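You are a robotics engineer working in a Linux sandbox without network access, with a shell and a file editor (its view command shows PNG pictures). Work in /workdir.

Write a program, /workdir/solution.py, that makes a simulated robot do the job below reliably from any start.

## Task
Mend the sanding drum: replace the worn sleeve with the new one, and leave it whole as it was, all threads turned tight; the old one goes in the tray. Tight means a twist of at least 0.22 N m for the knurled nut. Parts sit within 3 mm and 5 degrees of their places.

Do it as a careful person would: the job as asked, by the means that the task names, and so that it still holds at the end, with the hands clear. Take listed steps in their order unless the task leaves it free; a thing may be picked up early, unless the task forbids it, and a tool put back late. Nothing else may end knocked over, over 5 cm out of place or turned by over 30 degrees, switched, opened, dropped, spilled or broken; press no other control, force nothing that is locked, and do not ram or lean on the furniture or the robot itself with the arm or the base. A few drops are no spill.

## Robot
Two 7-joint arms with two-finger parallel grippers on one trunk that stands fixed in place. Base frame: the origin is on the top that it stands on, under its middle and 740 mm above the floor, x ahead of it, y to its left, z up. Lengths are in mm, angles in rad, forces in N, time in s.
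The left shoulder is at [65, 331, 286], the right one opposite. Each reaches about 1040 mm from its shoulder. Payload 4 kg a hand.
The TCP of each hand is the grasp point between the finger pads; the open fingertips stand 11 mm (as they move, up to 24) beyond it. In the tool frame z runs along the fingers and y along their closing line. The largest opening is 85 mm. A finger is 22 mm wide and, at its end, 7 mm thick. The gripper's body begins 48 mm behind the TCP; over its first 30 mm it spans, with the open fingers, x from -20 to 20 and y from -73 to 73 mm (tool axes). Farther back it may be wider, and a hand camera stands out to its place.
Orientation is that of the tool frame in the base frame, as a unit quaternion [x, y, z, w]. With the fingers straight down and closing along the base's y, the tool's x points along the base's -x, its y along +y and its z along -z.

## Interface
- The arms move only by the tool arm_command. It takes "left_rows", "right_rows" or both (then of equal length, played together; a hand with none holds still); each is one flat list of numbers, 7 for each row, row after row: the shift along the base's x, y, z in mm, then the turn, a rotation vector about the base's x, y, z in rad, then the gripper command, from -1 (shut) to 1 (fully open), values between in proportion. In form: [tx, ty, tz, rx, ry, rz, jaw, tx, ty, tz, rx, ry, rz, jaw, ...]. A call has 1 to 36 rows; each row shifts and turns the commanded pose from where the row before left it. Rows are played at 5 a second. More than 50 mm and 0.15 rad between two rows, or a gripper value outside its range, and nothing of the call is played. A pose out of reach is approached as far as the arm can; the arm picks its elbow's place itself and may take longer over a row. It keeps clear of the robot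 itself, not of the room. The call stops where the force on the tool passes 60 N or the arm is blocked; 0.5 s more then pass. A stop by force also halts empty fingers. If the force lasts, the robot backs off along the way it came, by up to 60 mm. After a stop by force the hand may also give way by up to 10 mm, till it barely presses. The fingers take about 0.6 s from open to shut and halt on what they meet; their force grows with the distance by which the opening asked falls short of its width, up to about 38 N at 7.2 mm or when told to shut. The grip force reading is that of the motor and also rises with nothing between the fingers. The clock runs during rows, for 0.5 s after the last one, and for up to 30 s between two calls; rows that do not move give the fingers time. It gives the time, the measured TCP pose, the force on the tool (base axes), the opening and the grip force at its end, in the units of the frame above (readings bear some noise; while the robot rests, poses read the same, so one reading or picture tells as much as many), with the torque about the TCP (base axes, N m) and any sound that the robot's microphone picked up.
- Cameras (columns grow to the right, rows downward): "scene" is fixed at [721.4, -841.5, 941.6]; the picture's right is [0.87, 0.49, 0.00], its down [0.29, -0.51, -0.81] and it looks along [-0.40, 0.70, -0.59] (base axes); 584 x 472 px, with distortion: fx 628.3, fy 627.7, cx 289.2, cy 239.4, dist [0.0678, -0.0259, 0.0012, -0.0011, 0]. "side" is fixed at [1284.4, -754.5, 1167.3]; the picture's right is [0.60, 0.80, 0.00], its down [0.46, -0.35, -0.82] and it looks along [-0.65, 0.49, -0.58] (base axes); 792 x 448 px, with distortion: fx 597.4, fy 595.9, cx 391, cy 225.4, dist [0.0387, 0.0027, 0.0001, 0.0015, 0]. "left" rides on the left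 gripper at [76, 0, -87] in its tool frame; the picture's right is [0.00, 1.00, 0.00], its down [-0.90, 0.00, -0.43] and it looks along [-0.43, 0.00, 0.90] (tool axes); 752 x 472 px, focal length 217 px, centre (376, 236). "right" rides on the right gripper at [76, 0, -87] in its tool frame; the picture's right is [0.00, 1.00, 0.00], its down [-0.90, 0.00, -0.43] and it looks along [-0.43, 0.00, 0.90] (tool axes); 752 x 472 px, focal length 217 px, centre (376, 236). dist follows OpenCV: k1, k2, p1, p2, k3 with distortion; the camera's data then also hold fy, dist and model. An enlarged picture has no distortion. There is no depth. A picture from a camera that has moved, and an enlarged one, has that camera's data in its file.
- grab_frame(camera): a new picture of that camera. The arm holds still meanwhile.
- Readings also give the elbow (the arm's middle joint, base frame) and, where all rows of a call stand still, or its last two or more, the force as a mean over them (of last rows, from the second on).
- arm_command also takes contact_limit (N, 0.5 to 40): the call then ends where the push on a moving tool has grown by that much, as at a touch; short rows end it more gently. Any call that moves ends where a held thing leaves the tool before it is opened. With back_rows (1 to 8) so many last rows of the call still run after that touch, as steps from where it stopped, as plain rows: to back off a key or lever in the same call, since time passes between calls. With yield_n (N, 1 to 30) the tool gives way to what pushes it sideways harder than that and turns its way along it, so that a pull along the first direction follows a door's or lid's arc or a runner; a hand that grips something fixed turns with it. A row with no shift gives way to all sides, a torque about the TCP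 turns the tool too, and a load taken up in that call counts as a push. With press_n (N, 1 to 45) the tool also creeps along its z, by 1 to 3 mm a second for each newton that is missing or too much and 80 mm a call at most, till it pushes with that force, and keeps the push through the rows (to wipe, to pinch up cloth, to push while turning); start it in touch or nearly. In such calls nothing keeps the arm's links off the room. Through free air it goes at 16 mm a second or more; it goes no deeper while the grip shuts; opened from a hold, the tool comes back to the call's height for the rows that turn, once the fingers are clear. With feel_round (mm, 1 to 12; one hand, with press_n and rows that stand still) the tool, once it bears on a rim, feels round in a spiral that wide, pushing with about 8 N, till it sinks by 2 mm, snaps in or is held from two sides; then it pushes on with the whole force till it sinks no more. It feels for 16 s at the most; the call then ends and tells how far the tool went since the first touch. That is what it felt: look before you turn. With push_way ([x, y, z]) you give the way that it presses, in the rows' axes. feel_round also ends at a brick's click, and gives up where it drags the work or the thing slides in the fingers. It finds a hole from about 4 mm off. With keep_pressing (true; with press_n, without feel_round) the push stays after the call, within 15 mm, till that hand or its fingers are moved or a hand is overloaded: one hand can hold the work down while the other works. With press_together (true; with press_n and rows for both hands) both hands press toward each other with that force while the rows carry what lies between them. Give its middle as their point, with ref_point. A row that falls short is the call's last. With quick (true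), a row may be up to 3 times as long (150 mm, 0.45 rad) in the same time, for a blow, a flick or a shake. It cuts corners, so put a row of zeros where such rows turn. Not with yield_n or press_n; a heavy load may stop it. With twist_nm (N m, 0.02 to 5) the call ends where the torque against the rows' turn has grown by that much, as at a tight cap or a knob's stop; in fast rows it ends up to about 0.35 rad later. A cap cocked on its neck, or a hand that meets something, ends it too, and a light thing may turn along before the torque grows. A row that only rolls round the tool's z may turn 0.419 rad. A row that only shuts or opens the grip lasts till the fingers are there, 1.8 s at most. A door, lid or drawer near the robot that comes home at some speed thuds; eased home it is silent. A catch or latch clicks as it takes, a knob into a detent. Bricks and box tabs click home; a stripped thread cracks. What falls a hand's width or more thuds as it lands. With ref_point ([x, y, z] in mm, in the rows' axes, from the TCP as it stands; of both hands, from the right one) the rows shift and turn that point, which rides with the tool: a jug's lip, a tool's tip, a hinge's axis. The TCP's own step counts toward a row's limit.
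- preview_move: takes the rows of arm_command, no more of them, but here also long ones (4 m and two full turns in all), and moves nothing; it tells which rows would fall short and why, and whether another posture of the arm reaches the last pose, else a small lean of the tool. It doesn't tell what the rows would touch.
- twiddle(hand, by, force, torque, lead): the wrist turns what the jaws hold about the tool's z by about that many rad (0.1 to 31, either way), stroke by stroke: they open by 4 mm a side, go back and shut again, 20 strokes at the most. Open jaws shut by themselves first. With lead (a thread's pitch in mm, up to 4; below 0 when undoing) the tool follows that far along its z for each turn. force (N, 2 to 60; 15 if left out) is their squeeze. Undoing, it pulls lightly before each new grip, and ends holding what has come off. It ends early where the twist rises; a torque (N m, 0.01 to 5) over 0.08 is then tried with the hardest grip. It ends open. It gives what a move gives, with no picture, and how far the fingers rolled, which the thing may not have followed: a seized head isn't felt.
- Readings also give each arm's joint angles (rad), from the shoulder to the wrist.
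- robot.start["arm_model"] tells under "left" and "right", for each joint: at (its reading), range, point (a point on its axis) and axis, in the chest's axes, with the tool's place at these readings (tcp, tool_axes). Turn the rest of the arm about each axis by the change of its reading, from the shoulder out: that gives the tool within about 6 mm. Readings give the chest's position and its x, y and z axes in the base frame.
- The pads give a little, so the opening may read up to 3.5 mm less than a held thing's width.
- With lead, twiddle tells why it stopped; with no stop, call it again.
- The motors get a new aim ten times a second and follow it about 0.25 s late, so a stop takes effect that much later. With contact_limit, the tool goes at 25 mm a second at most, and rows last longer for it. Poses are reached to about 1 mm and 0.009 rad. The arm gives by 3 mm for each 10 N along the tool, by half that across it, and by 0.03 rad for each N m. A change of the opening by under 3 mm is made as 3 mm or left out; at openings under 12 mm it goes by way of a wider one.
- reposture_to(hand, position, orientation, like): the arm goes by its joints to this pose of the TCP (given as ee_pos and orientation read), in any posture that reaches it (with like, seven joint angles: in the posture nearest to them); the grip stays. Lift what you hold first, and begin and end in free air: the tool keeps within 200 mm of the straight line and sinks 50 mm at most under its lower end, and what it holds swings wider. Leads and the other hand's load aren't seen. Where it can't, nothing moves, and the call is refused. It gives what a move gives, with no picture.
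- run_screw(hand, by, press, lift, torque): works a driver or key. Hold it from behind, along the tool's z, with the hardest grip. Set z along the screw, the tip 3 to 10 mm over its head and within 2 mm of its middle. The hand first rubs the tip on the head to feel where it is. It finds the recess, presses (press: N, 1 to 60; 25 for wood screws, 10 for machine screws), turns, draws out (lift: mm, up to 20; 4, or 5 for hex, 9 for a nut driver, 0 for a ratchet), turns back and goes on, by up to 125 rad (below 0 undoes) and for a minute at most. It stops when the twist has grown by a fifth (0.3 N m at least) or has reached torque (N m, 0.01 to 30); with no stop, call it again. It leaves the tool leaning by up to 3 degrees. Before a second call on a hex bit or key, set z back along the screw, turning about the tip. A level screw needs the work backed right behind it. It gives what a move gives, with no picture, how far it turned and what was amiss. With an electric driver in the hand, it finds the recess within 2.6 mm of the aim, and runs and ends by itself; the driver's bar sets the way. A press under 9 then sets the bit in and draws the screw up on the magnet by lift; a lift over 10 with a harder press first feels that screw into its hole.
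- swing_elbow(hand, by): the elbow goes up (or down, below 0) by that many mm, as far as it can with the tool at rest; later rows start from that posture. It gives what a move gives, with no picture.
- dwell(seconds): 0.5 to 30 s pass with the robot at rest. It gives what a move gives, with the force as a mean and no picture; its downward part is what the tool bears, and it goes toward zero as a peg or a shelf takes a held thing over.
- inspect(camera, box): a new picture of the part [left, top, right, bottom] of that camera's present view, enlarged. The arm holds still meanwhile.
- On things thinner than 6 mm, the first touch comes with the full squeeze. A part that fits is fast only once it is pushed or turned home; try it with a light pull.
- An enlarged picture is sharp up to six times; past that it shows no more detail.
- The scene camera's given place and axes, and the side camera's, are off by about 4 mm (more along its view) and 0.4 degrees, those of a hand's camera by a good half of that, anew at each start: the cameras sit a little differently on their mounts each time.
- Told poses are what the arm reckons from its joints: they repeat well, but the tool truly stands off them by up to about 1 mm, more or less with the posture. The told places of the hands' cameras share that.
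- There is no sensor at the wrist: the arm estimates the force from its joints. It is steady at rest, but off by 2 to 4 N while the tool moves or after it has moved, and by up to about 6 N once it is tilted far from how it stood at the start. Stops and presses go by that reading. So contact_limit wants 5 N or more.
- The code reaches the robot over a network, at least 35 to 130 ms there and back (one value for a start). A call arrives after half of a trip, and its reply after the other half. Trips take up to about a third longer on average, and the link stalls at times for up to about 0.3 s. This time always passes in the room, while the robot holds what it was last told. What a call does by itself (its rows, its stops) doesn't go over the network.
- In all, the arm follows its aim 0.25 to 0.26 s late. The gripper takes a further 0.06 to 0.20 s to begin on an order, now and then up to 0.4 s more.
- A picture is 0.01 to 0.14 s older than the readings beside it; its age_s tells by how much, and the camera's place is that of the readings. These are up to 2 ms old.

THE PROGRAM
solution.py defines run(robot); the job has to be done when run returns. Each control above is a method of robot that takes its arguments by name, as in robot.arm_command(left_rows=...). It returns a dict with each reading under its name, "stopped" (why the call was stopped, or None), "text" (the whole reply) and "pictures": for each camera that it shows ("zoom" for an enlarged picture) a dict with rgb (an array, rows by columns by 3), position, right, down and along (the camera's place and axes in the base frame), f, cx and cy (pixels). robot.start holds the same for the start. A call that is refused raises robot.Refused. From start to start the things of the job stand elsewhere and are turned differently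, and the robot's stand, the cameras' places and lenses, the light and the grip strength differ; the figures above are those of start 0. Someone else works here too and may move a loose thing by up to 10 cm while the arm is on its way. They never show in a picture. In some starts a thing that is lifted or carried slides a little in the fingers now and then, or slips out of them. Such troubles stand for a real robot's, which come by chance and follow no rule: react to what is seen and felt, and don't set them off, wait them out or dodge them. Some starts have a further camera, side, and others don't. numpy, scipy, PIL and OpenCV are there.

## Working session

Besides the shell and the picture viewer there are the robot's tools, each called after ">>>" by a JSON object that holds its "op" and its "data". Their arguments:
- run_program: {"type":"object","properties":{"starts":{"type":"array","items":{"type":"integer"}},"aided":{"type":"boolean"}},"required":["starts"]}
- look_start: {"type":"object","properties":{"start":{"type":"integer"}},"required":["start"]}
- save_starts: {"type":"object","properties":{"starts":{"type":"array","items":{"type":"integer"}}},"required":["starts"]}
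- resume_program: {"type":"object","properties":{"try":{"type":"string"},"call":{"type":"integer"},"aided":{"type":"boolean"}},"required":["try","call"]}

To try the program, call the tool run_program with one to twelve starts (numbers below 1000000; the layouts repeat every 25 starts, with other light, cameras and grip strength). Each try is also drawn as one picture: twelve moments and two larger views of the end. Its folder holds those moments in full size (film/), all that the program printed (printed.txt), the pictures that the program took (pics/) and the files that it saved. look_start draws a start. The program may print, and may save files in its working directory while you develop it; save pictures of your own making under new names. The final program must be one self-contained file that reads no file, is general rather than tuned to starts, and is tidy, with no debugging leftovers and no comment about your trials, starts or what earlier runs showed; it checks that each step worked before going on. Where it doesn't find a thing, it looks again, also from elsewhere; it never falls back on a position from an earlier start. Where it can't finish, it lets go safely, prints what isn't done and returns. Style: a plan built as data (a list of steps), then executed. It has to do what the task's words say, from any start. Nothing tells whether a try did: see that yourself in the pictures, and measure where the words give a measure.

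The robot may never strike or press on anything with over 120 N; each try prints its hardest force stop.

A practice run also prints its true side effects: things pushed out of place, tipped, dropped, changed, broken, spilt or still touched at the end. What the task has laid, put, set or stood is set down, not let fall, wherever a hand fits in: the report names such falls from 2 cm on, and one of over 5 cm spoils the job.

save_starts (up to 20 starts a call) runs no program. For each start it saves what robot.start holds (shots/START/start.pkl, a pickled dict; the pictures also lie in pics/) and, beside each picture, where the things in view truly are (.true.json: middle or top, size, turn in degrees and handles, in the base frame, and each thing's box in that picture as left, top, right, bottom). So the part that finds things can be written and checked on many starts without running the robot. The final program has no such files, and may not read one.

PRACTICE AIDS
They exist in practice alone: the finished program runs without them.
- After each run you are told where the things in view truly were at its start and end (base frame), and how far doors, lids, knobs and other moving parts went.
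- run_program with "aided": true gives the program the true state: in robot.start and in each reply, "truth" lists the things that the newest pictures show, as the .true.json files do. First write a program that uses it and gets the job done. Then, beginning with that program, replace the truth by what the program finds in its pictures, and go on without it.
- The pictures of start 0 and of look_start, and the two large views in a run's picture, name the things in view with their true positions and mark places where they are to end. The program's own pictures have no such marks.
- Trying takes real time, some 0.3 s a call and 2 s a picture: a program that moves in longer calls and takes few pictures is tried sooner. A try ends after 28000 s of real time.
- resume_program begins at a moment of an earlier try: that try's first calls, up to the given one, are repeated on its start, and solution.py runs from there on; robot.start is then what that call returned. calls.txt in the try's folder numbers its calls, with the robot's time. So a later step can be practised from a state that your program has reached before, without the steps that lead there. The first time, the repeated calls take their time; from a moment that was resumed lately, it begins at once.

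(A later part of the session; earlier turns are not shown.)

```bash
cd /workdir && sed -n 420,860p solution.py
```

```text
def shifted(tool, shift):
    return Tool(tool.point + shift, tool.frame)


def at_height(tool, z):
    return shifted(tool, UP * (z - tool.point[2]))


def yaw_of(tool):
    return math.atan2(tool.frame[0, 1], -tool.frame[1, 1])


def way_between(start, goal):
    """The shift and the turn from one tool pose to another, as six numbers."""
    return np.append(goal.point - start.point, Rotation.from_matrix(goal.frame @ start.frame.T).as_rotvec())


def route_between(start, goal, swing, height, bulge):
    """Tool poses across from above start to above goal, five to each leg of the way.

    The hand rolls by swing, keeps at least this height and bulges sideways from the straight line.
    """
    first, last = (at_height(tool, max(tool.point[2], height)).point for tool in (start, goal))
    way = last - first
    sideways = np.cross(UP, way) / max(np.linalg.norm(way), 100)
    leans = [turn(-UP * yaw_of(tool)) @ tool.frame for tool in (start, goal)]
    lean_change = Rotation.from_matrix(leans[1] @ leans[0].T).as_rotvec()
    legs = math.ceil(max(np.linalg.norm(way) / 150, abs(swing) / 1.6, np.linalg.norm(lean_change) / 0.5,
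                         2 if bulge else 1))
    return [Tool(first + t * way + math.sin(math.pi * t) * bulge * sideways,
                 turn(UP * (yaw_of(start) + t * swing)) @ turn(t * lean_change) @ leans[0])
            for t in np.linspace(0, 1, 5 * legs + 1)]


def detours(start, goal):
    """The choices of swing, height and bulge for a route, each after its cost, the cheapest first."""
    low, high = sorted((start.point[2], goal.point[2]))
    heights = [*np.linspace(low, high, 2 + int((high - low) / 50)), *(high + np.array([30, 70, 120, 190]))]
    short = wrap(yaw_of(goal) - yaw_of(start))
    choices = itertools.product((short, short - math.copysign(math.tau, short)), heights,
                                (0, 50, -50, 110, -110))
    return sorted((abs(swing) + (height - low) / 100 + (max(0, height - high) + abs(bulge)) / 30,
                   swing, height, bulge) for swing, height, bulge in choices)


def planned_hold(part, lean=0.0, lying=False):
    """A part's pose in the tool frame, for a wrist that leans; the fingers' lowest corner leads."""
    level, _, up = looking_down((0, 0, 0), 0, lean).frame
    tip = 29.4 - part.radius / 3  # the fingers reach farther as they close
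    corner = np.array([-11 * np.clip(up[0] / 0.55, -1, 1), 0, tip])
    return Pose(corner + 10 * up, level) if lying else Pose(corner + (tip - part.grip) * up, up)


def held_pose(tool, hold):
    return Pose(tool.point + tool.frame @ hold.centre, tool.frame @ hold.axis)


def hold_of(tool, pose):
    return Pose((pose.centre - tool.point) @ tool.frame, pose.axis @ tool.frame)


def tool_for(hold, pose, yaw):
    """The tool pose that has a part so held at this pose, turned by yaw about the part's axis."""
    frame = align(UP, pose.axis) @ turn(UP * yaw) @ align(FINGERS_DOWN @ hold.axis, UP) @ FINGERS_DOWN
    return Tool(pose.centre - frame @ hold.centre, frame)


def quarter_turns(part, quarters, place, yaw):
    """For each quarter turn that stands a part up: the part's pose, and the tool's before and after."""
    heights = (part.height / 2, part.radius, part.height / 2)[2 - quarters:]
    axes = (UP, heading(yaw))[2 - quarters:]
    for axis, before, after, lean in zip(axes, heights, heights[1:], SWING[2 - quarters:]):
        offset = planned_hold(part, lean).centre
        ends = [looking_down(place + z * UP, yaw, end) for z, end in zip((before, after), SWING)]
        yield Pose(place + before * UP, axis), *(shifted(end, -end.frame @ offset) for end in ends)


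class Hand:
    """One arm with its gripper and its camera."""

    def __init__(self, robot, name, readings):
        self.robot, self.name, self.readings = robot, name, readings
        self.sign = 1 if name == "right" else -1
        base = robot.start["arm_model"][name]["point"][0]
        self.shoulder = np.array([base[0], base[1], 0.0]) + robot.start["chest position"]
        self.aim = self.tool  # the commanded pose, from which the next rows start
        self.opening = 85.0
        self.barred = []  # tool poses that the arm has failed to reach
        picture = robot.start["pictures"][name]
        mount = {key: picture[key] @ self.aim.frame for key in ("right", "down", "along")}
        mount["position"] = (picture["position"] - self.aim.point) @ self.aim.frame
        self.cast = colour_cast(picture["rgb"])
        self.camera = View({**picture, **mount}, self.cast)  # in the tool frame
        self.camera_shift = np.zeros(3)

    def read(self, what):
        return np.array(self.readings[f"{self.name}_{what}"], float)

    @property
    def tool(self):
        return Tool(self.read("ee_pos"), Rotation.from_quat(self.read("orientation")).as_matrix())

    def call(self, control, **arguments):
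        try:
            reply = getattr(self.robot, control)(**arguments)
        except self.robot.Refused as refusal:
            raise Refusal(f"{control} was refused: {refusal}") from refusal
        self.readings.update(reply)
        return reply

    def posture(self, tool):
        """The posture with the elbow on top that reaches a tool pose, or None."""
        if any(np.linalg.norm(tool.point - other.point) < 30 and np.sum(tool.frame * other.frame) > 2.85
               for other in self.barred):
            return None
        wrist = tool.point - WRIST_TO_TCP * tool.frame[:, 2]
        span = wrist - self.shoulder
        length = np.linalg.norm(span)
        if not 256 < length < 722 or math.hypot(*span[:2]) < 120:
            return None
        swing = math.atan2(span[1], span[0])
        bend = math.acos((length ** 2 - UPPER_ARM ** 2 - FOREARM ** 2) / (2 * UPPER_ARM * FOREARM))
        tip = math.acos(span[2] / length) - math.atan2(FOREARM * math.sin(bend),
                                                       UPPER_ARM + FOREARM * math.cos(bend))
        local = (turn(UP * swing) @ turn([0, tip + bend, 0])).T @ tool.frame
        twist, nod = math.atan2(local[1, 2], local[0, 2]), math.acos(np.clip(local[2, 2], -1, 1))
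        roll = wrap(math.pi - math.atan2(local[2, 1], -local[2, 0]))
        if abs(swing) > 2.9 or abs(twist) > 1.6 or not 0.15 < nod < 1.95 or abs(roll) > 2.9:
            return None
        joints = [self.sign * swing, tip, 0.0, bend, -self.sign * twist, nod, self.sign * roll]
        elbow = self.shoulder + UPPER_ARM * (math.sin(tip) * heading(swing) + math.cos(tip) * UP)
        return Posture(joints, elbow, wrist)

    def rows(self, steps):
        """Steps of a shift and a turn, as the argument of a call."""
        jaw = self.opening / 42.5 - 1
        return {f"{self.name}_rows": [float(value) for step in steps for value in (*step, jaw)]}

    def steps_to(self, goal, step):
        way = way_between(self.aim, goal)
        count = math.ceil(np.clip(max(np.linalg.norm(way[:3]) / step, np.linalg.norm(way[3:]) / 0.14), 1, 35))
        return [way / count] * count

    def play(self, steps, opening=None, **options):
        """Set the opening, then play steps of a shift and a turn.  Gives whether a touch ended them."""
        if opening is not None:
            self.opening, steps = opening, [np.zeros(6), *steps]
        stopped = self.call("arm_command", **self.rows(steps), **options)["stopped"]
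        for step in steps:
            self.aim = Tool(self.aim.point + step[:3], turn(step[3:]) @ self.aim.frame)
        if stopped or "press_n" in options:
            self.aim = self.tool
        self.heed(stopped, touch_expected=bool(options))
        return bool(stopped)

    def heed(self, stopped, touch_expected=False):
        if stopped and "left the tool" in stopped:
            raise Setback(f"the {self.name} hand lost its load")
        if stopped and not touch_expected:
            self.give_up(self.tool, stopped)

    def give_up(self, tool, reason):
        """Note a tool pose that the arm can't take, so that no later way leads there."""
        self.aim = self.tool
        self.barred.append(tool)
        raise Setback(f"the {self.name} arm stopped: {reason}")

    def set_opening(self, opening):
        if opening != self.opening:
            self.play([], opening)

    def glide(self, goal, step=25.0, **options):
        """Go to a tool pose in a straight line.  Gives whether a touch ended that."""
        stopped = self.play(self.steps_to(goal, step), **options)
        if not stopped and np.linalg.norm(self.tool.point - goal.point) > 8:
            self.give_up(goal, "it fell short of its aim")
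        return stopped

    def ease_to(self, goal):
        """Glide gently, where there is little room."""
        if self.glide(goal, contact_limit=15):
            self.give_up(self.aim, "it touched something")

    def feel_to(self, z, limit=7.0, step=4.0):
        """Go straight up or down to a height, unless something resists.  Gives the way that is left."""
        start = self.aim
        if not self.glide(at_height(start, z), step, contact_limit=limit):
            return 0.0
        self.aim = at_height(start, self.tool.point[2])
        return max(0.1, abs(self.aim.point[2] - z))

    def rise_to(self, z, step=30.0):
        if self.aim.point[2] < z - 2:
            self.glide(at_height(self.aim, z), step)

    def swivel(self, goal, opening):
        """Set the opening, then roll about the vertical to a tool pose that is otherwise close by."""
        angle = wrap(yaw_of(goal) - yaw_of(self.aim))
        count = math.ceil(abs(angle) / 0.401)
        rolled = Tool(self.aim.point, turn(UP * angle) @ self.aim.frame)
        rolls = [np.append(np.zeros(3), UP * angle / count) for _ in range(count)]
        self.play([*rolls, way_between(rolled, goal)], opening)

    def twiddle(self, torque):
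        """Turn clockwise by a stroke.  Gives whether the twist rose to the torque."""
        reply = self.call("twiddle", hand=self.name, by=STROKE, force=20, torque=torque, lead=PITCH)
        self.aim, self.opening = self.tool, float(self.read("width"))
        return "rose to the torque" in reply["text"]

    def repose(self, goal, joints):
        """Go to a tool pose by the joints, into the posture nearest to the given one."""
        reply = self.call("reposture_to", hand=self.name, position=goal.point.tolist(),
                          orientation=Rotation.from_matrix(goal.frame).as_quat().tolist(),
                          like=[float(angle) for angle in joints])
        self.aim = self.tool if reply["stopped"] else goal
        self.heed(reply["stopped"])

    def by_joints(self, goal):
        with contextlib.suppress(Refusal):
            self.repose(goal, self.posture(goal).joints)
            return True
        return False

    def by_line(self, goal):
        if "fall short" in self.call("preview_move", **self.rows(self.steps_to(goal, 30)))["text"]:
            return False
        self.glide(goal, 30)
        return True

    def move_to(self, goal, loaded):
        """Go to a tool pose.  Gives whether it could.

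        A load is best carried in a straight line; a move by the joints keeps the elbow on top.
        """
        way = np.abs(way_between(self.aim, goal))
        if max(way[:2].max(), 100 * way[3:].max()) > 0.3:
            means = (self.by_line, self.by_joints) if loaded else (self.by_joints, self.by_line)
            moved = any(move(goal) for move in means)
        else:
            moved = way[2] < 2 or self.by_line(goal)
        if not moved:
            self.barred.append(goal)
        return moved

    def tool_at(self, joints):
        model = self.robot.start["arm_model"][self.name]
        frame, shift = np.eye(3), np.zeros(3)
        for at, point, axis, angle in zip(model["at"], model["point"], model["axis"], joints):
            joint = turn(unit(axis) * (angle - at))
            shift = shift + frame @ (point - joint @ point)
            frame = frame @ joint
        point = frame @ model["tcp"] + shift + self.robot.start["chest position"]
        return Tool(point, frame @ np.array(model["tool_axes"]).T)

    def take_posture(self, joints):
        """Go to these joint angles: at once, or else in stages."""
        for stages in (1, 2, 4):
            with contextlib.suppress(Refusal):
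                for angles in np.linspace(self.read("joint angles"), joints, stages + 1)[1:]:
                    self.repose(self.tool_at(angles), angles)
                return
        raise Setback(f"the {self.name} arm can't change its posture")

    def stand_by(self, work):
        """Stand the arm upright, leaning away from the work."""
        swing = math.atan2(work[1] - self.shoulder[1], work[0] - self.shoulder[0])
        self.take_posture([self.sign * swing, -0.3, 0.0, 0.4, 0.0, 1.6, self.read("joint angles")[6]])

    def view(self, picture):
        return View(picture, self.cast, self.tool.frame @ self.camera_shift)

    def look(self):
        return self.view(self.call("grab_frame", camera=self.name)["pictures"][self.name])

    def look_closely(self, part, pose, border=16):
        """An enlarged view of a part's place."""
        points = (rims(part, pose) - self.tool.point) @ self.tool.frame
        pixels = self.camera.project(points)
        margin = border * self.camera.focal[0] / max(self.camera.depth(points).mean(), 50)
        box = np.clip([pixels.min(0) - margin, pixels.max(0) + margin], 0, self.camera.size)
        if np.min(box[1] - box[0]) < 10:
            raise Setback(f"the {part.name} is out of sight")
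        reply = self.call("inspect", camera=self.name, box=[int(v) for v in box.ravel()])
        return self.view(reply["pictures"]["zoom"])


# ---------------------------------------------------------------- the room to move in

# The robot's own mast, as capsules: two ends and a radius.
MAST = [((0, 0, 0), (0, 0, 25), 52), ((-100, 15, 88), (55, 15, 88), 19),
        ((-100, -15, 88), (55, -15, 88), 19), ((0, 0, 100), (-155, 0, 735), 19)]

CELL = 10.0
GRID_CORNER = np.array([-500.0, -900.0])
GRID = np.stack(np.meshgrid(np.arange(135) * CELL + GRID_CORNER[0],
                            np.arange(181) * CELL + GRID_CORNER[1], [0.0], indexing="ij"), -1)[:, :, 0]


def hand_spheres(opening):
    """The gripper, its cameras and the wrist as spheres in the tool frame: x, y, z, radius."""
    half = opening / 2
    finger = [(0, half + 4, 8, 11), (0, half + 8, -12, 14), (0, half + 12, -35, 17),
              (0, half + 8, -58, 22), (50, 24, -155, 28)]
    middle = [(0, 0, -72, 25), (82, 0, -92, 25), (50, 0, -105, 16), (-32, 0, -125, 32)]
    middle += [(0, 0, z, 46) for z in (-115, -160, -210, -260, -310)]
    return np.array(middle + finger + [(x, -y, z, r) for x, y, z, r in finger], float)


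def capsule_gaps(spheres, capsules):
    """For each sphere, the gap to the nearest capsule."""
    starts, ends, radii = (np.array(column, float) for column in zip(*capsules))
    spans = ends - starts
    offsets = spheres[:, None, :3] - starts
    along = np.clip(np.sum(offsets * spans, -1) / np.maximum(np.sum(spans * spans, -1), 1e-9), 0, 1)
    gaps = np.linalg.norm(offsets - along[..., None] * spans, axis=-1) - radii
    return gaps.min(1) - spheres[:, 3]


def cells_of(points):
    return np.round((np.asarray(points)[..., :2] - GRID_CORNER) / CELL).astype(np.int32)


def at_cells(layer, points):
    cells = np.clip(cells_of(points), 0, np.array(layer.shape) - 1)
    return layer[cells[..., 0], cells[..., 1]]


def convex_mask(points):
    """The cells of the grid that lie between these points."""
    corners = cv2.convexHull(cells_of(points)[:, ::-1].copy())
    return cv2.fillConvexPoly(np.zeros(GRID.shape[:2], np.uint8), corners, 1) > 0


def depth_in(mask):
    """For each cell of the grid, how far within the mask it lies; below 0 outside it."""
    inside, outside = (cv2.distanceTransform(side.astype(np.uint8), cv2.DIST_L2, 5) for side in (mask, ~mask))
    return (np.minimum(inside, 100) - np.minimum(outside, 100)) * CELL


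def opened(mask, width):
    """A mask without its specks and strips of less than this many cells."""
    return cv2.morphologyEx(mask.astype(np.uint8), cv2.MORPH_OPEN, np.ones((width, width), np.uint8)) > 0


def bare_cells(view, from_drum):
    """The cells that have, in a view, the colour of the bench round the drum."""
    shown = view.shows(GRID)
    rgb = cv2.medianBlur(view.sample(view.project(GRID)), 3) + 0.01
    tone, light = np.log(rgb[..., [2, 1]] / rgb[..., :1]), np.log(rgb.sum(-1))
    near = shown & (from_drum > 80) & (from_drum < 220) & (tone[..., 0] > 0.15)
    if near.sum() < 30:
        return near
    own_tone, own_light = np.median(tone[near], 0), np.median(light[near])
    return (shown & (np.linalg.norm(tone - own_tone, axis=-1) < 0.45 * np.linalg.norm(own_tone))
            & (np.abs(light - own_light + 0.15) < 0.65))


def touching(points, radius, capsules):
    """For a grid of points, which lie within this distance of a capsule."""
    spheres = np.insert(points.reshape(-1, 3), 3, radius, axis=1)
    return capsule_gaps(spheres, capsules).reshape(points.shape[:2]) < 0


class Bench:
    """Where the bench top is bare, and where something unknown stands on it or beyond it."""

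    def __init__(self, views, drum, known, indoors):
        """known: capsules of the things whose places are known; indoors: points in the room."""
        from_drum = np.linalg.norm(GRID[..., :2] - drum[:2], axis=-1)
        seen = np.array([opened(bare_cells(view, from_drum), 3) for view in views])
        hidden = np.array([np.any([touching(GRID + share * (view.position - GRID), 10, known)
                                   for share in np.arange(0.1, 0.9, 0.08)], 0) for view in views])
        count, labels = cv2.connectedComponents((seen.sum(0) >= 2).astype(np.uint8))
        bare = np.isin(labels, [k for k in range(1, count) if np.sum((labels == k) & (from_drum < 200)) > 30])
        if bare.sum() < 100:
            raise Setback("the bench top was not recognised")
        whole = convex_mask(cv2.boxPoints(cv2.minAreaRect(GRID[bare][:, :2].astype(np.float32))))
        explained = touching(GRID + 20 * UP, 45, known) | hidden.all(0)
        unknown = opened(whole & ~bare & ~opened((seen & ~hidden).any(0), 5) & ~explained, 5)
        self.bare_around = depth_in(bare)
        self.to_edge = depth_in(convex_mask(GRID[bare]))
        self.to_unknown = depth_in(~unknown)
        self.to_walls = 90 + depth_in(convex_mask(np.vstack([GRID[bare], indoors])))

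    def is_open(self, point):
        """Whether a point is over the bench, and not within some unknown thing."""
        return at_cells(self.to_unknown, point) > -15 and at_cells(self.to_edge, point) > -60

    def gaps(self, spheres):
        """For each sphere, the gap to unknown things, which are taken to be steep and 280 mm high."""
        beside = at_cells(self.to_unknown, spheres) + 0.15 * spheres[:, 2]
        gaps = np.minimum(np.maximum(beside, spheres[:, 2] - 280), at_cells(self.to_walls, spheres))
        return gaps - spheres[:, 3]


# ---------------------------------------------------------------- the job

HOVER = 45.0  # how far above its goal the hand stops to look
CRUISE = 205.0  # the height at which the empty hand passes over the drum
ATTEMPTS = 8
RECOGNISED = 0.55  # the share of a part's outline that has to be seen
LEVEL_AXES = [heading(angle) for angle in np.arange(12) * math.pi / 12]
DRUM_FEATURES = [("blue", lambda pose: rims(RING, pose)),
                 ("brass", lambda pose: rims(NUT, upright(pose.centre, NUT.seat)))]

# Where the hand goes to look over the bench: x, y away from its own side, z and yaw.
LOOKOUTS = [(170, -60, 360, 0.0), (190, 110, 360, 0.0), (230, 230, 360, 0.0),
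            (330, 60, 380, 0.0), (150, 60, 400, 1.6), (280, -150, 380, -0.6)]

# A part in the fingers.  hold: its pose in the tool frame; bias: what the camera makes of
# the squeeze and of the pads' mirror images, as a false change of that pose; quarters: by
# how many quarter turns it has fallen over.
Load = namedtuple("Load", "part hold bias quarters")
MOST_BIAS = np.array([[2.5], [0.05]])
BY_ENDS = Pose(20 * UP, np.array([0.0, 1.0, 0.0]))  # the hold on a lying sleeve's two rims


def features_of(part):
    return [(part.colour, lambda pose: rims(part, pose))]


def sight_tray(views):
    pose, score = spot(views, [("yellow", tray_corners)], TRAY_SIZE[2] / 2, LEVEL_AXES)
    return pose if score > 0.6 else None


class Job:
    """What is known about the things on the bench, and the steps that the plan is made of."""

    def __init__(self, robot):
        self.robot = robot
        readings = dict(robot.start)
        self.hands = [Hand(robot, name, readings) for name in ("left", "right")]
        self.hand = self.worker = None
        self.drum = self.tray = self.bench = None
        self.drum_yaw = 0.0
        self.poses = {}
        self.load = None

    # ---- room and ways
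```

```bash
cd /workdir && sed -n 860,1260p solution.py
```

```text
    # ---- room and ways

    def other_hand(self):
        return self.hands[self.hand is self.hands[0]]

    def on_drum(self, pose):
        return flat_distance(pose.centre, self.drum) < 30

    def sits(self, pose, lowest, highest):
        """Whether a part at this pose is square on the drum's axis, between two heights."""
        return (flat_distance(pose.centre, self.drum) < 2.5 and pose.axis[2] > 0.99
                and lowest - 3 < pose.centre[2] < highest + 2.5)

    def threaded(self, pose):
        """Whether a nut at this pose is on its thread, and not lying loose on the stud."""
        return self.sits(pose, NUT.seat, THREAD_START)

    def obstacles(self, skip=None, with_drum=True):
        """What the arm has to keep off, as capsules; skip names a part to leave out."""
        other = self.other_hand()
        capsules = MAST + [(other.shoulder, other.read("elbow"), 58)]
        for hand in self.hands:
            capsules += [(hand.shoulder * [1, 1, 0], hand.shoulder, 48), (hand.shoulder, hand.shoulder, 72)]
        if self.drum is not None and with_drum:
            foot = self.drum - 10 * UP
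            capsules += [(self.drum, self.drum + CORE_TOP * UP, 30), (foot, foot, 74)]
        if self.tray is not None:
            rim = tray_corners(self.tray)[4:] - 10 * UP
            capsules += [(a, b, 10) for a, b in zip(rim, np.roll(rim, 1, 0))]
        for part, pose in self.poses.items():
            if part.name != skip and not self.on_drum(pose):
                half = pose.axis * max(0, part.height - part.radius) / 2
                capsules.append((pose.centre - half, pose.centre + half, part.radius))
        return capsules

    def gap(self, tool, opening, obstacles, load=None):
        """The least gap that the arm leaves at a tool pose; -inf where it can't take that pose."""
        posture, spheres = self.hand.posture(tool), hand_spheres(opening)
        body = spheres[:, 2] < -50
        spheres[:, :3] = tool.point + spheres[:, :3] @ tool.frame.T
        if posture is None or np.any(spheres[body, 2] < spheres[body, 3]):
            return -math.inf
        forearm = [(*point, 48) for point in np.linspace(posture.elbow, posture.wrist, 6)]
        spheres = np.vstack([spheres, forearm])
        gap = capsule_gaps(spheres, obstacles).min()
        if load:  # its shape is known well, so half the room will do
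            part, pose = load.part, held_pose(tool, load.hold)
            foot = pose.centre - pose.axis * part.height / 2
            sag = part.height / 4 * (foot[2] < STUD_TOP)  # sliding down, it could drag a loose thing along
            points = np.array([(x, y, z - sag, 0) for x, y, z in (foot, *rims(part, pose, 8))])
            gap = min(gap, 2 * capsule_gaps(points, obstacles).min())
        return gap if self.bench is None else min(gap, max(self.bench.gaps(spheres).min(), -12))

    def crowding(self, tools, opening, obstacles, load=None):
        """The cost of the narrowest of these tool poses; the shapes are drawn a little too large."""
        least = math.inf
        for tool in tools:
            least = min(least, self.gap(tool, opening, obstacles, load))
            if least < -13:
                return math.inf
        return (max(0.0, 35 - least) / 12) ** 2 + 2 * max(0.0, 6 - least)

    def route_to(self, goal):
        """The shortest way across to above a tool pose that has room, or None."""
        hand, start, obstacles = self.hand, self.hand.aim, self.obstacles()
        least, best = math.inf, None
        for cost, *choice in detours(start, goal):
            if cost >= least:
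                break
            route = route_between(start, goal, *choice)
            if route[0].point[2] > start.point[2] + 2 and hand.posture(route[0]) is None:
                continue
            cost += self.crowding(route[1:], hand.read("width"), obstacles, self.load)
            if cost < least:
                least, best = cost, route
        return best

    def travel(self, goal):
        """Go up, across and down to a tool pose; where the arm can't go on, another route is taken."""
        if np.abs(way_between(self.hand.aim, goal)).max() < 1e-3:
            return
        for _ in range(10):
            route = self.route_to(goal)
            if route is None:
                break
            if all(self.hand.move_to(tool, self.load is not None) for tool in [*route[::5], goal]):
                return
        raise Setback("no free way was found")

    def rise_clear(self, part, pose):
        """How far a part has to rise from a pose to be carried off."""
        if self.on_drum(pose):
            return max(16, STUD_TOP + 16 + part.height / 2 - pose.centre[2])
        return HOVER + 15 * self.over_tray(pose.centre)

    def best_approach(self, part, hold, pose, yaw):
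        """The cost and the tool pose of the roomiest way to hold a part at a pose, near a yaw."""
        on_drum = self.on_drum(pose)
        obstacles = self.obstacles(part.name, with_drum=not on_drum)
        best = (math.inf, None)
        for angle in math.atan2(pose.axis[1], pose.axis[0]) + np.arange(24) * math.tau / 24:
            tool = tool_for(hold, pose, angle)
            if abs(tool.frame[2, 1]) > 0.1 or tool.frame[2, 2] > -0.6:
                continue
            top = max(tool.point[2] + max(HOVER, self.rise_clear(part, pose)), CRUISE)
            cost = self.crowding((at_height(tool, z) for z in np.linspace(tool.point[2], top, 4)),
                                 part.opening, obstacles)
            cost += 0.5 * abs(wrap(yaw_of(tool) - yaw))
            cost += 0.8 * abs(wrap(yaw_of(tool) - self.drum_yaw)) * on_drum
            if cost < best[0]:
                best = (cost, tool)
        return best

    def plan_grip(self, part, target):
        """The hold and the tool pose of the best grip for taking a part to a target, or two Nones."""
        pose = self.poses[part]
        lying = is_lying(pose)
        leans = [0, 0.2, -0.2, 0.35, -0.35] + [0.5, -0.5] * (part.height > 30)
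        ends = [pose, Pose(pose.centre, -pose.axis)] if lying else [pose]
        least, best = math.inf, (None, None)
        for lean, end in itertools.product(leans, ends):
            hold, cost = planned_hold(part, lean, lying), abs(lean) * (8 if part.height > 30 else 30)
            if cost >= least:
                continue
            taking, tool = self.best_approach(part, hold, end, yaw_of(self.hand.aim))
            if tool is not None and not lying:
                cost += self.best_approach(part, hold, target, yaw_of(tool))[0]
            if cost + taking < least and self.route_to(at_height(tool, CRUISE)):
                least, best = cost + taking, (hold, tool)
        return best

    def best_place(self, part, use):
        """The best bare place for a use: near the drum, well in from the bench's edge, and roomy.

        use gives the cost of a place and the tool pose for it.  Gives the place and that pose.
        """
        places = GRID[::2, ::2].reshape(-1, 3)
        to_edge = at_cells(self.bench.to_edge, places)
        spheres = np.column_stack([places + 20 * UP, np.zeros(len(places))])
        room = np.min([at_cells(self.bench.bare_around, places), to_edge - 15,
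                       capsule_gaps(spheres, self.obstacles(part.name))], 0)
        beyond = at_cells(self.bench.to_edge, 2 * places - self.drum)
        cost = (np.linalg.norm(places - self.drum, axis=1) / 25 + np.square(np.clip(70 - room, 0, None) / 18)
                + np.square(np.clip(130 - to_edge, 0, None) / 40) + np.clip(100 - beyond, 0, 100) / 60)
        cost[(room < part.radius + 12) | self.over_tray(places)] = math.inf
        least, best = math.inf, None
        for k in np.argsort(cost)[:300]:
            if cost[k] >= least:
                break
            more, tool = use(places[k])
            if cost[k] + more < least and self.route_to(at_height(tool, CRUISE)):
                least, best = cost[k] + more, (places[k], tool)
        if best is None:
            raise Setback(f"there is no free place for the {part.name}")
        return best

    def free_place(self, part):
        """A pose on the bench at which to leave a part."""
        def use(place):
            pose = upright(place, part.height / 2)
            return self.best_approach(part, planned_hold(part), pose, self.drum_yaw)

        return upright(self.best_place(part, use)[0], part.height / 2)

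    def turning_place(self, part, quarters):
        """A place on the bench, and a yaw, with room for the wrist's whole swing."""
        obstacles, swept = self.obstacles(part.name), []
        for _, start, end in quarter_turns(part, quarters, np.zeros(3), 0.0):
            aloft = route_between(shifted(start, 30 * UP), shifted(end, HOVER * UP), 0, 0, 0)
            swept += [start, end, *aloft[::5]]

        def cost(place, spin):
            tools = (Tool(place + spin @ tool.point, spin @ tool.frame) for tool in swept)
            return self.crowding(tools, part.opening, obstacles)

        def use(place):
            least, yaw = min((cost(place, turn(UP * yaw)), yaw) for yaw in np.arange(24) * math.tau / 24)
            return least, looking_down(place, yaw)

        place, tool = self.best_place(part, use)
        return place, yaw_of(tool)

    def over_tray(self, points, margin=0.0):
        sides = np.array([self.tray.axis, np.cross(UP, self.tray.axis)])
        return np.all(np.abs((points - self.tray.centre) @ sides.T) < TRAY_SIZE[:2] / 2 - margin, -1)

    def use(self, hand, work):
        """Make this the hand that moves, and stand the other arm out of its way."""
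        if hand is self.hand:
            return
        if self.hand is not None:
            self.travel(self.lookouts()[0])
        self.hand = hand
        self.other_hand().stand_by(work)
        hand.barred.clear()
        hand.rise_to(400)
        hand.take_posture(hand.posture(self.lookouts()[0]).joints)

    # ---- looking

    def lookouts(self, near=None):
        sign = self.hand.sign
        tools = [looking_down((x, sign * y, z), sign * yaw) for x, y, z, yaw in LOOKOUTS]
        return tools if near is None else sorted(tools, key=lambda tool: flat_distance(tool.point, near))

    def look_from(self, lookouts):
        """Take a view from each lookout that can be reached."""
        for lookout in lookouts:
            try:
                self.travel(lookout)
            except Setback:
                continue
            yield self.hand.look()

    def fixed_views(self):
        pictures = [self.hand.call("grab_frame", camera=name)["pictures"][name]
                    for name in ("scene", "side") if name in self.robot.start["pictures"]]
        return [View(picture, colour_cast(picture["rgb"])) for picture in pictures]

    def search(self, name, sighting):
        """Look from more and more places, first from where the hand is, till sighting gives a pose."""
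        here, views = self.hand.aim, []
        near = [looking_down(at_height(here, 300).point, yaw_of(here) + side) for side in (0, 1.1, -1.1)]
        for view in self.look_from(near + self.lookouts(here.point)):
            views += [view, *self.fixed_views()] if len(views) == 3 else [view]
            if len(views) > 1 and (pose := sighting(views)):
                return pose
        raise Setback(f"the {name} was not found")

    def rests(self, part, taken):
        """The ways in which a part can come to rest: its height, its axes and a test of its place."""
        def on_bench(pose):
            return (self.bench.is_open(pose.centre) and flat_distance(pose.centre, self.drum) > 35
                    and all(flat_distance(pose.centre, other.centre) > 25 for other in taken))

        on_top = (CORE_TOP if part.height > 30 else STUD_TOP) + part.height / 2
        ways = [(part.height / 2, [UP], on_bench), (part.radius, LEVEL_AXES, on_bench)]
        ways += [(z, [UP], self.on_drum) for z in np.linspace(part.seat, on_top, 3)]
        return ways + [(RING_TOP + part.radius, LEVEL_AXES, self.on_drum)] * (part is NUT)

    def confirm(self, part, poses):
        """Of some guesses at a part's pose, the one that a close look bears out best, or None."""
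        most, best = RECOGNISED, None
        for pose in poses:
            pose = Pose(pose.centre + TRAY_FLOOR * self.over_tray(pose.centre) * UP, pose.axis)
            with contextlib.suppress(Setback):
                pose, share = fit_part(self.hand.look_closely(part, pose), part, pose,
                                       (8, 8, 12 if self.on_drum(pose) else 0.3))
                share -= 0.1 * (pose.axis[2] < 0.99)  # a tilted outline fits chance edges more easily
                if share > most:
                    most, best = share, pose
        return best

    def sight(self, part, views):
        """A part's pose of rest, from these views and a close look; or None."""
        self.tray = sight_tray(views) or self.tray
        taken = [pose for pose in self.poses.values() if not self.on_drum(pose)]
        for _ in range(2):
            found = [spot(views, features_of(part), *way) for way in self.rests(part, taken)]
            enough = max(0.55, max(score for _, score in found) - 0.15)
            likely = [pose for pose, score in found if score > enough]
            if pose := self.confirm(part, likely):
                return pose
            taken += likely
        if part is NUT:  # in or at the yellow tray, it stands out only by its bore
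            dot = darkest_dot(views, self.tray.centre - 8 * UP)
            return self.confirm(part, [upright(dot, part.height / 2)])
        return None

    def whereabouts(self, part):
        """A part's pose; one that has gone missing is looked for."""
        if part not in self.poses:
            pose = self.search(part.name, lambda views: self.sight(part, views))
            if self.on_drum(pose):
                self.travel(looking_down(self.drum + max(CRUISE, pose.centre[2] + 80) * UP, self.drum_yaw))
                pose = self.measure(part, pose, (3, 3, 8))
            self.poses[part] = pose
        return self.poses[part]

    def follow_changes(self, view):
        """Find those loose things again whose places a view shows to be empty; a load hides parts."""
        before = {"tray": self.tray, **{part.name: pose for part, pose in self.poses.items()}}
        after = {}
        if vacated(view, "yellow", tray_corners(self.tray)):
            after["tray"] = self.tray = self.search("tray", sight_tray)
        for part, pose in [] if self.load else list(self.poses.items()):
            if not self.on_drum(pose) and vacated(view, part.colour, rims(part, pose)):
                del self.poses[part]
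                after[part.name] = self.whereabouts(part)
        for name, pose in after.items():
            if flat_distance(pose.centre, before[name].centre) > 10:
                raise Setback(f"the {name} has moved")

    def measure(self, part, pose, slack=(8, 8, 0.3), view=None):
        """A part's exact pose, from an enlarged view of where it should be."""
        found, share = fit_part(view or self.hand.look_closely(part, pose), part, pose, slack)
        if share < RECOGNISED:
            raise Setback(f"the {part.name} is not where it was expected")
        return found

    def locate(self, part, pose, *slack, view=None):
        """Measure a part and note its pose; if it isn't there, it counts as missing."""
        self.poses.pop(part, None)
        self.poses[part] = self.measure(part, pose, *slack, view=view)
        return self.poses[part]

    def see_hold(self, part, hold, slips=((0, 0),)):
        """How the camera sees a part in the fingers: its middle and its axis as two rows, or None.

        slips are the guesses, in turn, of how far it has slid and tipped.
        """
        tool = self.hand.tool
        view = self.hand.look_closely(part, held_pose(tool, hold), 20)
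        best, pose = 0.5, None
        for slide, tip in slips:
            guess = held_pose(tool, Pose(hold.centre + slide * UP, turn([0, tip, 0]) @ hold.axis))
            found, share = fit_outline(view, part, guess, (5, 5, 5), 0.1)
            if part is NUT:  # its rim may be faint, but its bore is plain
                found, bore_share = fit_outline(view, NUT_BORE, found, (2, 2, 2), 0.05, 1.5)
                share = (share + bore_share) / 2
            if share > best:
                best, pose = share + 0.1, found
            if share > 0.75:
                break
        return pose and np.array(hold_of(tool, pose))

    def measure_hold(self):
        """See whether the load has slid in the fingers by more than the camera's own error."""
        part, hold, bias, _ = self.load
        seen = self.see_hold(part, hold, [(slide, tip) for tip in (0, 0.3, -0.3) for slide in (0, 9, 18)])
        if seen is None:
            raise Setback(f"the {part.name} is not seen in the fingers")
        centre, axis = seen - bias
        slid, tipped = np.linalg.norm(centre - hold.centre), angle_between(axis, hold.axis)
        if slid > 6 + part.height / 8 or tipped > 0.2:
            self.recover(regrip=True)
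            raise Setback(f"the {part.name} had slid too far in the fingers, and has been set down")
        if slid > 0.6 + part.height / 60 or tipped > 0.045:
            self.load = self.load._replace(hold=Pose(centre, unit(axis)))

    # ---- handling

    def holds(self, part):
        width, force = self.hand.read("width"), self.hand.read("gripper_force")
        return abs(width - 2 * part.radius + 1) < 4.5 and force > 1.5

    def check_grip(self, part):
        if not self.holds(part):
            raise Setback(f"the {part.name} is not in the fingers")

    def come_down_to(self, goal):
        """Go to a tool pose over the bench, with a look at what is there before going down."""
        height = min(CRUISE, self.hand.aim.point[2]) if self.load else CRUISE
        above = at_height(goal, max(goal.point[2], height))
        self.travel(above)
        self.follow_changes(self.hand.look())
        self.travel(above)
        self.hand.glide(goal, 30)

    def reach_round(self, part, hold, tool):
        """Put the open fingers round a part.  Gives its pose, and the quarter turns that it has fallen."""
        hand, planned = self.hand, self.poses[part]
        if self.on_drum(planned):
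            self.travel(at_height(tool, max(tool.point[2] + HOVER, CRUISE)))
        else:
            self.come_down_to(shifted(tool, self.rise_clear(part, planned) * UP))
        planned = held_pose(tool, hold)
        view = hand.look_closely(part, planned)
        pose = self.locate(part, planned, view=view)
        quarters = int(is_lying(pose))
        if part is NUT and not quarters and shows_hub(view, pose):
            pose, quarters = fit_outline(view, NUT_BORE, pose, (5, 5, 0.3), reach=5)[0], 2
        tool = Tool(pose.centre, align(planned.axis, pose.axis) @ tool.frame)
        tool = shifted(tool, -tool.frame @ hold.centre)
        hand.glide(at_height(tool, hand.aim.point[2]))
        seen = self.poses.pop(part)
        if not self.on_drum(seen) and flat_distance(self.measure(part, seen).centre, seen.centre) > 3:
            raise Setback(f"the {part.name} has moved")
        if left := hand.feel_to(tool.point[2], 9, 5):
            if left > 6:
                raise Setback(f"the fingers met something on the way to the {part.name}")
            hand.rise_to(hand.aim.point[2] + 3)
        return pose, quarters

    def pick_up(self, part, target):
        hold, tool = self.plan_grip(part, target)
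        if hold is None:
            if not self.pull_clear(part):
                self.fetch(part)
            raise Setback(f"the {part.name} was out of reach")
        self.hand.set_opening(part.opening)
        pose, quarters = self.reach_round(part, hold, tool)
        self.hand.set_opening(part.squeeze)
        self.lift(part, pose, quarters)

    def lift(self, part, pose, quarters=0):
        """Note how a part that has just been gripped at a pose is held, and raise it."""
        self.check_grip(part)
        hand, in_plane = self.hand, np.array([1, 0, 1])
        centre, axis = np.array(hold_of(hand.tool, pose)) * in_plane  # the pads centre it
        hold = Pose(centre, unit(axis))
```

```bash
cd /workdir && sed -n 1260,1640p solution.py
```

```text
        hold = Pose(centre, unit(axis))
        seen = self.see_hold(part, hold)
        bias = 0.0 if seen is None else np.clip((seen - np.array(hold)) * in_plane, -MOST_BIAS, MOST_BIAS)
        self.load = Load(part, hold, bias, quarters)
        hand.rise_to(hand.aim.point[2] + self.rise_clear(part, pose), 12)
        self.check_grip(part)

    def pull_clear(self, part):
        """Take a sleeve that lies in a tight spot by its ends to a free place.  Gives whether it could."""
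        hand, pose = self.hand, self.poses[part]
        if part.height < 30 or not is_lying(pose):
            return False
        lengthwise = part._replace(radius=part.height / 2, opening=85, squeeze=part.height - 3)
        _, tool = min((self.best_approach(lengthwise, BY_ENDS, Pose(pose.centre, axis), yaw_of(hand.aim))
                       for axis in (pose.axis, -pose.axis)), key=lambda approach: approach[0])
        if tool is None:
            return False
        hand.set_opening(lengthwise.opening)
        self.reach_round(part, BY_ENDS, tool)
        hand.set_opening(lengthwise.squeeze)
        self.check_grip(lengthwise)
        self.load = Load(lengthwise, BY_ENDS, 0.0, 1)
        hand.rise_to(hand.aim.point[2] + HOVER, 12)
        self.put_down_anyhow()
        return True

    def fetch(self, part):
        """Have the other hand bring a part to where the working hand can take it."""
        if self.hand is self.worker and not self.on_drum(self.poses[part]):
            place = self.free_place(part)
            self.use(self.other_hand(), self.poses[part].centre)
            self.pick_up(part, place)
            self.put_down_anyhow()

    def bring_over(self, target):
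        """Carry the load to above a target.  Gives the tool pose that puts it there."""
        part, hand = self.load.part, self.hand
        _, tool = self.best_approach(part, self.load.hold, target, yaw_of(hand.aim))
        if tool is None:
            raise Setback(f"the place for the {part.name} can't be reached")
        hover = shifted(tool, self.rise_clear(part, target) * UP)
        if self.on_drum(target):
            self.travel(hover)
        else:
            self.come_down_to(hover)
        self.check_grip(part)
        return tool

    def lower(self, tool):
        """Take the load down till it bears on what is below; that should be at this tool pose."""
        if self.hand.feel_to(tool.point[2] - 4) > 18:
            raise Setback(f"the {self.load.part.name} didn't come to rest where it should")
        self.check_grip(self.load.part)

    def release(self, rise):
        """Open the fingers from round the load, and draw them up."""
        self.hand.set_opening(self.load.part.opening)
        self.load = None
        self.hand.rise_to(self.hand.aim.point[2] + rise, 20)

    def let_go(self, pose):
        """Release the load at a pose, and see where it stays."""
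        part = self.load.part
        self.release(max(HOVER, CRUISE * self.on_drum(pose) - self.hand.aim.point[2]))
        self.locate(part, pose, (0.5, 0.5, 8) if self.on_drum(pose) else (8, 8, 0.3))

    def set_down(self, target):
        self.lower(self.bring_over(target))
        self.let_go(target)

    def stand_up(self):
        """Turn a load that had fallen over upright, by quarter turns with a new grip for each."""
        hand, (part, hold, _, quarters) = self.hand, self.load
        place, yaw = self.turning_place(part, quarters)
        turns = list(quarter_turns(part, quarters, place, yaw))
        tool = tool_for(hold, turns[0][0], yaw)
        self.come_down_to(shifted(tool, HOVER * UP))
        self.lower(tool)
        for done, poses in enumerate(turns):
            self.turn_quarter(part, quarters - done, *poses)
        self.release(HOVER)
        pose = upright(place, part.height / 2)
        hand.ease_to(looking_down(pose.centre + (part.grip + HOVER) * UP, yaw))
        self.locate(part, pose)

    def turn_quarter(self, part, quarters, pose, start, end):
        """Let go of the load, grip it anew at its pose, and swing it from one tool pose to the other."""
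        hand = self.hand
        self.release(8)
        hand.ease_to(shifted(start, 8 * UP))
        hand.feel_to(start.point[2])
        hand.set_opening(part.squeeze)
        self.load = Load(part, hold_of(hand.tool, pose), 0.0, quarters)
        hand.rise_to(start.point[2] + 30, 12)
        self.check_grip(part)
        hand.ease_to(shifted(end, 30 * UP))
        self.lower(end)

    def slide_on(self, target):
        """Put the load over the stud, or over the core, and down to its target."""
        hand, yaw = self.hand, yaw_of(self.bring_over(target))
        self.measure_hold()
        tool = tool_for(self.load.hold, target, yaw)
        hand.glide(at_height(tool, hand.aim.point[2]))
        for felt in range(3):
            if felt:
                hand.play([np.zeros(6)] * 5, press_n=10, feel_round=3, push_way=[0, 0, -1])
            hand.feel_to(tool.point[2] - 4)
            if flat_distance(hand.tool.point, tool.point) > 7:
                break
            if hand.tool.point[2] < tool.point[2] + 2.5:
                self.let_go(target)
                return
        raise Setback(f"the {self.load.part.name} didn't go on")

    def deliver(self, part, arrived, target, put):
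        """Bring a part to where it has to go, from wherever it is now."""
        if self.load is None:
            pose = self.whereabouts(part)
            if arrived(pose):
                return
            if part is NUT and self.threaded(pose):
                self.undo_nut()
            else:
                self.pick_up(part, target())
        if self.load.quarters:
            self.stand_up()
            raise Setback(f"the {part.name} had fallen over, and has been stood up again")
        put(target())
        if not arrived(self.poses[part]):
            raise Setback(f"the {part.name} is not in its place")

    # ---- turning the nut

    def at_nut(self, height, side):
        """The tool pose at the nut; side is -1 at a stroke's clockwise end, and 1 at the other."""
        return looking_down(self.drum + (height + NUT.grip) * UP, self.drum_yaw + side * STROKE / 2)

    def nut_height(self, expected):
        pose = self.locate(NUT, upright(self.drum, expected), (0.2, 0.2, 8))
        if not self.threaded(pose):
            raise Setback("the nut is not on its thread")
        return pose.centre[2]

    def reach_for_nut(self, side):
        """Put the open fingers round the nut.  Gives its height."""
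        hand = self.hand
        hand.set_opening(NUT.opening)
        self.travel(at_height(self.at_nut(0, 0), CRUISE + 10))
        height = self.nut_height(self.poses[NUT].centre[2])
        if hand.feel_to(height + NUT.grip, 9, 5):
            raise Setback("the fingers met something on the way to the nut")
        hand.swivel(self.at_nut(height, side), NUT.opening)
        return height

    def run_nut_down(self, height):
        """Spin the nut lightly to just above its seat, or till it sinks no more.  Gives its height."""
        while (strokes := min(6, int((height - NUT.seat - 0.5) / LEAD))) > 0:
            before = height
            for _ in range(strokes):
                height -= LEAD
                self.hand.swivel(self.at_nut(height, -1), LIGHT_SQUEEZE)
                self.hand.swivel(self.at_nut(height, 1), NUT.opening)
            height = self.nut_height(height)
            if before - height < 0.3 * strokes * LEAD:
                break
        return height

    def twist_nut(self, height):
        """Turn the nut on in the hardest grip, in small steps.  Gives the most twist read at rest."""
        hand, most = self.hand, 0.0
        idle = hand.read("ft_torque")[2]
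        hand.set_opening(NUT.squeeze)
        self.check_grip(NUT)
        for _ in range(20):
            hand.play([np.append(np.zeros(3), -0.06 * UP)])
            most = max(most, hand.read("ft_torque")[2] - idle)
            if most > FIRM:
                break
        hand.swivel(self.at_nut(height, 1), NUT.opening)
        return most

    # ---- the steps of the plan

    def survey(self):
        """Find the drum, the new sleeve and the tray, and see where the bench is free."""
        if self.hand is None:
            ys = [hand.tool.point[1] for hand in self.hands]
            self.use(self.hands[int(np.argmin(np.abs(ys)))], (120, 0.5 * np.mean(ys)))
        fixed, own = [], []
        for view in self.look_from(self.lookouts()):
            own.append(view)
            if len(own) < 3:
                continue
            drum, drum_score = spot(own + fixed, DRUM_FEATURES, RING.seat)
            sleeve, sleeve_score = spot(own + fixed, features_of(NEW), NEW.height / 2)
            tray = sight_tray(own + fixed)
            if tray and min(drum_score, sleeve_score) > 0.5:
                break
            fixed = self.fixed_views()
        else:
            raise Setback("the drum, the new sleeve or the tray was not found")
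        self.drum, self.poses[NEW], self.tray = drum.centre * [1, 1, 0], sleeve, tray
        cameras = [picture["position"] for picture in self.robot.start["pictures"].values()]
        self.bench = Bench(own, self.drum, self.obstacles(), cameras)
        self.worker = max(self.hands, key=lambda hand: flat_distance(hand.shoulder, self.drum))
        self.use(self.worker, self.drum)

    def measure_drum(self):
        """See the ring from three sides: that gives the drum's axis and the camera's true place."""
        hand, obstacles = self.hand, self.obstacles(with_drum=False)

        def cost(yaw):
            tools = (looking_down(self.drum + z * UP, yaw + side * STROKE / 2)
                     for side in np.linspace(-1, 1, 7) for z in (170, 210))
            return 0.3 * abs(yaw) + self.crowding(tools, NUT.opening, obstacles)

        self.drum_yaw = min(np.linspace(-3, 3, 41), key=cost)
        hand.set_opening(NUT.opening)
        hand.camera_shift = np.zeros(3)
        slopes, seen = [], []
        for side in (1, -1, 0):
            goal = at_height(self.at_nut(0, side), CRUISE)
            if not seen:
                self.travel(at_height(self.at_nut(0, 0), CRUISE))
            hand.swivel(goal, NUT.opening)
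            ring = self.measure(RING, upright(self.drum, RING.seat), (10, 10, 5))
            slopes.append(np.hstack([np.eye(3)[:, :2], -hand.tool.frame]))
            seen.append(ring.centre - RING.seat * UP)
        slopes, seen = np.vstack(slopes), np.hstack(seen)
        fit = np.linalg.lstsq(slopes, seen, rcond=None)[0]
        if np.abs(slopes @ fit - seen).max() > 1.0:
            raise Setback("the views of the drum disagree")
        self.drum, hand.camera_shift = np.append(fit[:2], 0), fit[2:]
        for part in (WORN, RING, NUT):
            self.poses[part] = upright(self.drum, part.seat)

    def undo_nut(self):
        """Turn the nut anticlockwise till a light pull lifts it off."""
        if self.load or not self.threaded(self.whereabouts(NUT)):
            return
        hand, height = self.hand, self.reach_for_nut(-1)
        for stroke in range(1, 41):
            height = min(height + LEAD, THREAD_START)
            hand.swivel(self.at_nut(height, 1), NUT.squeeze)
            self.poses[NUT] = upright(self.drum, height)
            self.check_grip(NUT)
            if height > THREAD_START - 0.5:
                del self.poses[NUT]
                pulled = height + NUT.grip + 7
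                if not hand.feel_to(pulled, 7, 2) and hand.tool.point[2] > pulled - 3:
                    self.lift(NUT, held_pose(hand.tool, planned_hold(NUT)))
                    return
            hand.swivel(self.at_nut(height, -1), NUT.opening)
            if stroke % 6 == 0:
                height = self.nut_height(height)
        raise Setback("the nut doesn't come off")

    def set_aside(self, part):
        self.deliver(part, lambda pose: not (self.on_drum(pose) or self.over_tray(pose.centre)),
                     lambda: self.free_place(part), self.set_down)

    def put_in_tray(self, part):
        self.deliver(part, lambda pose: self.over_tray(pose.centre, 20),
                     lambda: upright(self.tray.centre, TRAY_FLOOR + part.height / 2), self.set_down)

    def check_core(self):
        """See that the black core still hides the bright flange that it stands on."""
        self.travel(looking_down(self.drum + CRUISE * UP, self.drum_yaw))
        view = self.hand.look_closely(WORN, upright(self.drum, WORN.seat))
        fan = np.array([heading(self.drum_yaw + angle) for angle in np.linspace(-0.7, 0.7, 9)])
        inner, outer = (np.median(view.sample(view.project(self.drum + FLANGE_TOP * UP + r * fan)[None]))
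                        for r in (16, 26))
        if inner > 0.75 * outer:
            raise Setback("the rubber core is not on the shaft")

    def fit(self, part):
        target = upright(self.drum, THREAD_START if part is NUT else part.seat)
        self.deliver(part, lambda pose: self.sits(pose, part.seat, target.centre[2]),
                     lambda: target, self.slide_on)

    def tighten_nut(self):
        """Run the nut down and turn it on till it sits on the ring and stands the twist."""
        self.fit(NUT)
        hand, height = self.hand, self.run_nut_down(self.reach_for_nut(1))
        for _ in range(10):
            resists = hand.twiddle(TIGHT)
            hand.swivel(self.at_nut(height, 1), NUT.opening)
            before, height = height, self.nut_height(height)
            if height < NUT.seat + 1.5:
                if resists and self.twist_nut(height) > TIGHT:
                    return
            elif resists or before - height < 0.1:
                hand.rise_to(CRUISE)
                self.undo_nut()
                raise Setback("the nut didn't run down, and has been taken off again")
        raise Setback("the nut doesn't get tight")

    def finish(self):
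        """Draw the hand back, and see that the worn sleeve is still in the tray."""
        self.put_in_tray(WORN)
        view = next(self.look_from(self.lookouts(self.tray.centre)), None)
        if view is None:
            raise Setback("no lookout could be reached")
        self.follow_changes(view)

    # ---- when a step fails

    def recover(self, regrip):
        """Get into free air, with the load if it is still held.

        With regrip, the load is set down, and parts that seemed askew have to be found anew.
        """
        hand = self.hand
        if hand is None:
            return
        if self.load and not self.holds(self.load.part):
            self.load = None
        if regrip:
            self.poses = {part: pose for part, pose in self.poses.items() if pose.axis[2] > 0.99}
        if self.load is None:
            hand.set_opening(min(85.0, max(hand.opening, float(hand.read("width")) + 14)))
        over_drum = self.load and self.on_drum(held_pose(hand.tool, self.load.hold))
        with contextlib.suppress(Setback):  # far out, the arm can't rise all the way
            hand.rise_to(STUD_TOP + 50 + self.load.part.height if over_drum else CRUISE, 15)
        if self.load and not self.holds(self.load.part):
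            self.load = None
        if self.load and (regrip or hand is not self.worker or self.load.hold is BY_ENDS):
            self.put_down_anyhow()
        self.use(self.worker or hand, self.drum)

    def put_down_anyhow(self):
        """Lower the load on to a free place till it touches, however it sits in the fingers."""
        hand, part = self.hand, self.load.part
        place = self.free_place(part)
        _, tool = self.best_approach(part, planned_hold(part), place, self.drum_yaw)
        self.travel(shifted(tool, (HOVER + 20) * UP))
        hand.feel_to(min(tool.point[2], part.radius + 10) - 8 if self.load.quarters else tool.point[2] - 8)
        self.release(HOVER)

    def attempt(self, what, step, *arguments):
        """Carry out a step, trying again after each setback.  Gives whether it worked."""
        for count in range(ATTEMPTS):
            try:
                if count:
                    self.recover(regrip=count % 3 == 0)
                step(self, *arguments)
                return True
            except (Setback, cv2.error, ValueError) as setback:
                print(f"Setback while trying to {what}: {setback}.")
        return False


PLAN = [
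    ("find the drum, the new sleeve and the tray", Job.survey),
    ("measure the drum", Job.measure_drum),
    ("undo the nut", Job.undo_nut),
    ("set the nut aside", Job.set_aside, NUT),
    ("set the ring aside", Job.set_aside, RING),
    ("put the worn sleeve in the tray", Job.put_in_tray, WORN),
    ("see that the core has stayed on the shaft", Job.check_core),
    ("fit the new sleeve", Job.fit, NEW),
    ("put the ring back", Job.fit, RING),
    ("put the nut back", Job.fit, NUT),
    ("tighten the nut", Job.tighten_nut),
    ("check the tray and clear the hand away", Job.finish),
]


def run(robot):
    job = Job(robot)
    for number, (what, *step) in enumerate(PLAN):
        if not job.attempt(what, *step):
            job.attempt("let go safely", Job.recover, True)
            print("Not done: " + "; ".join(left[0] for left in PLAN[number:]) + ".")
            return
        print(f"Done: {what}.")
```

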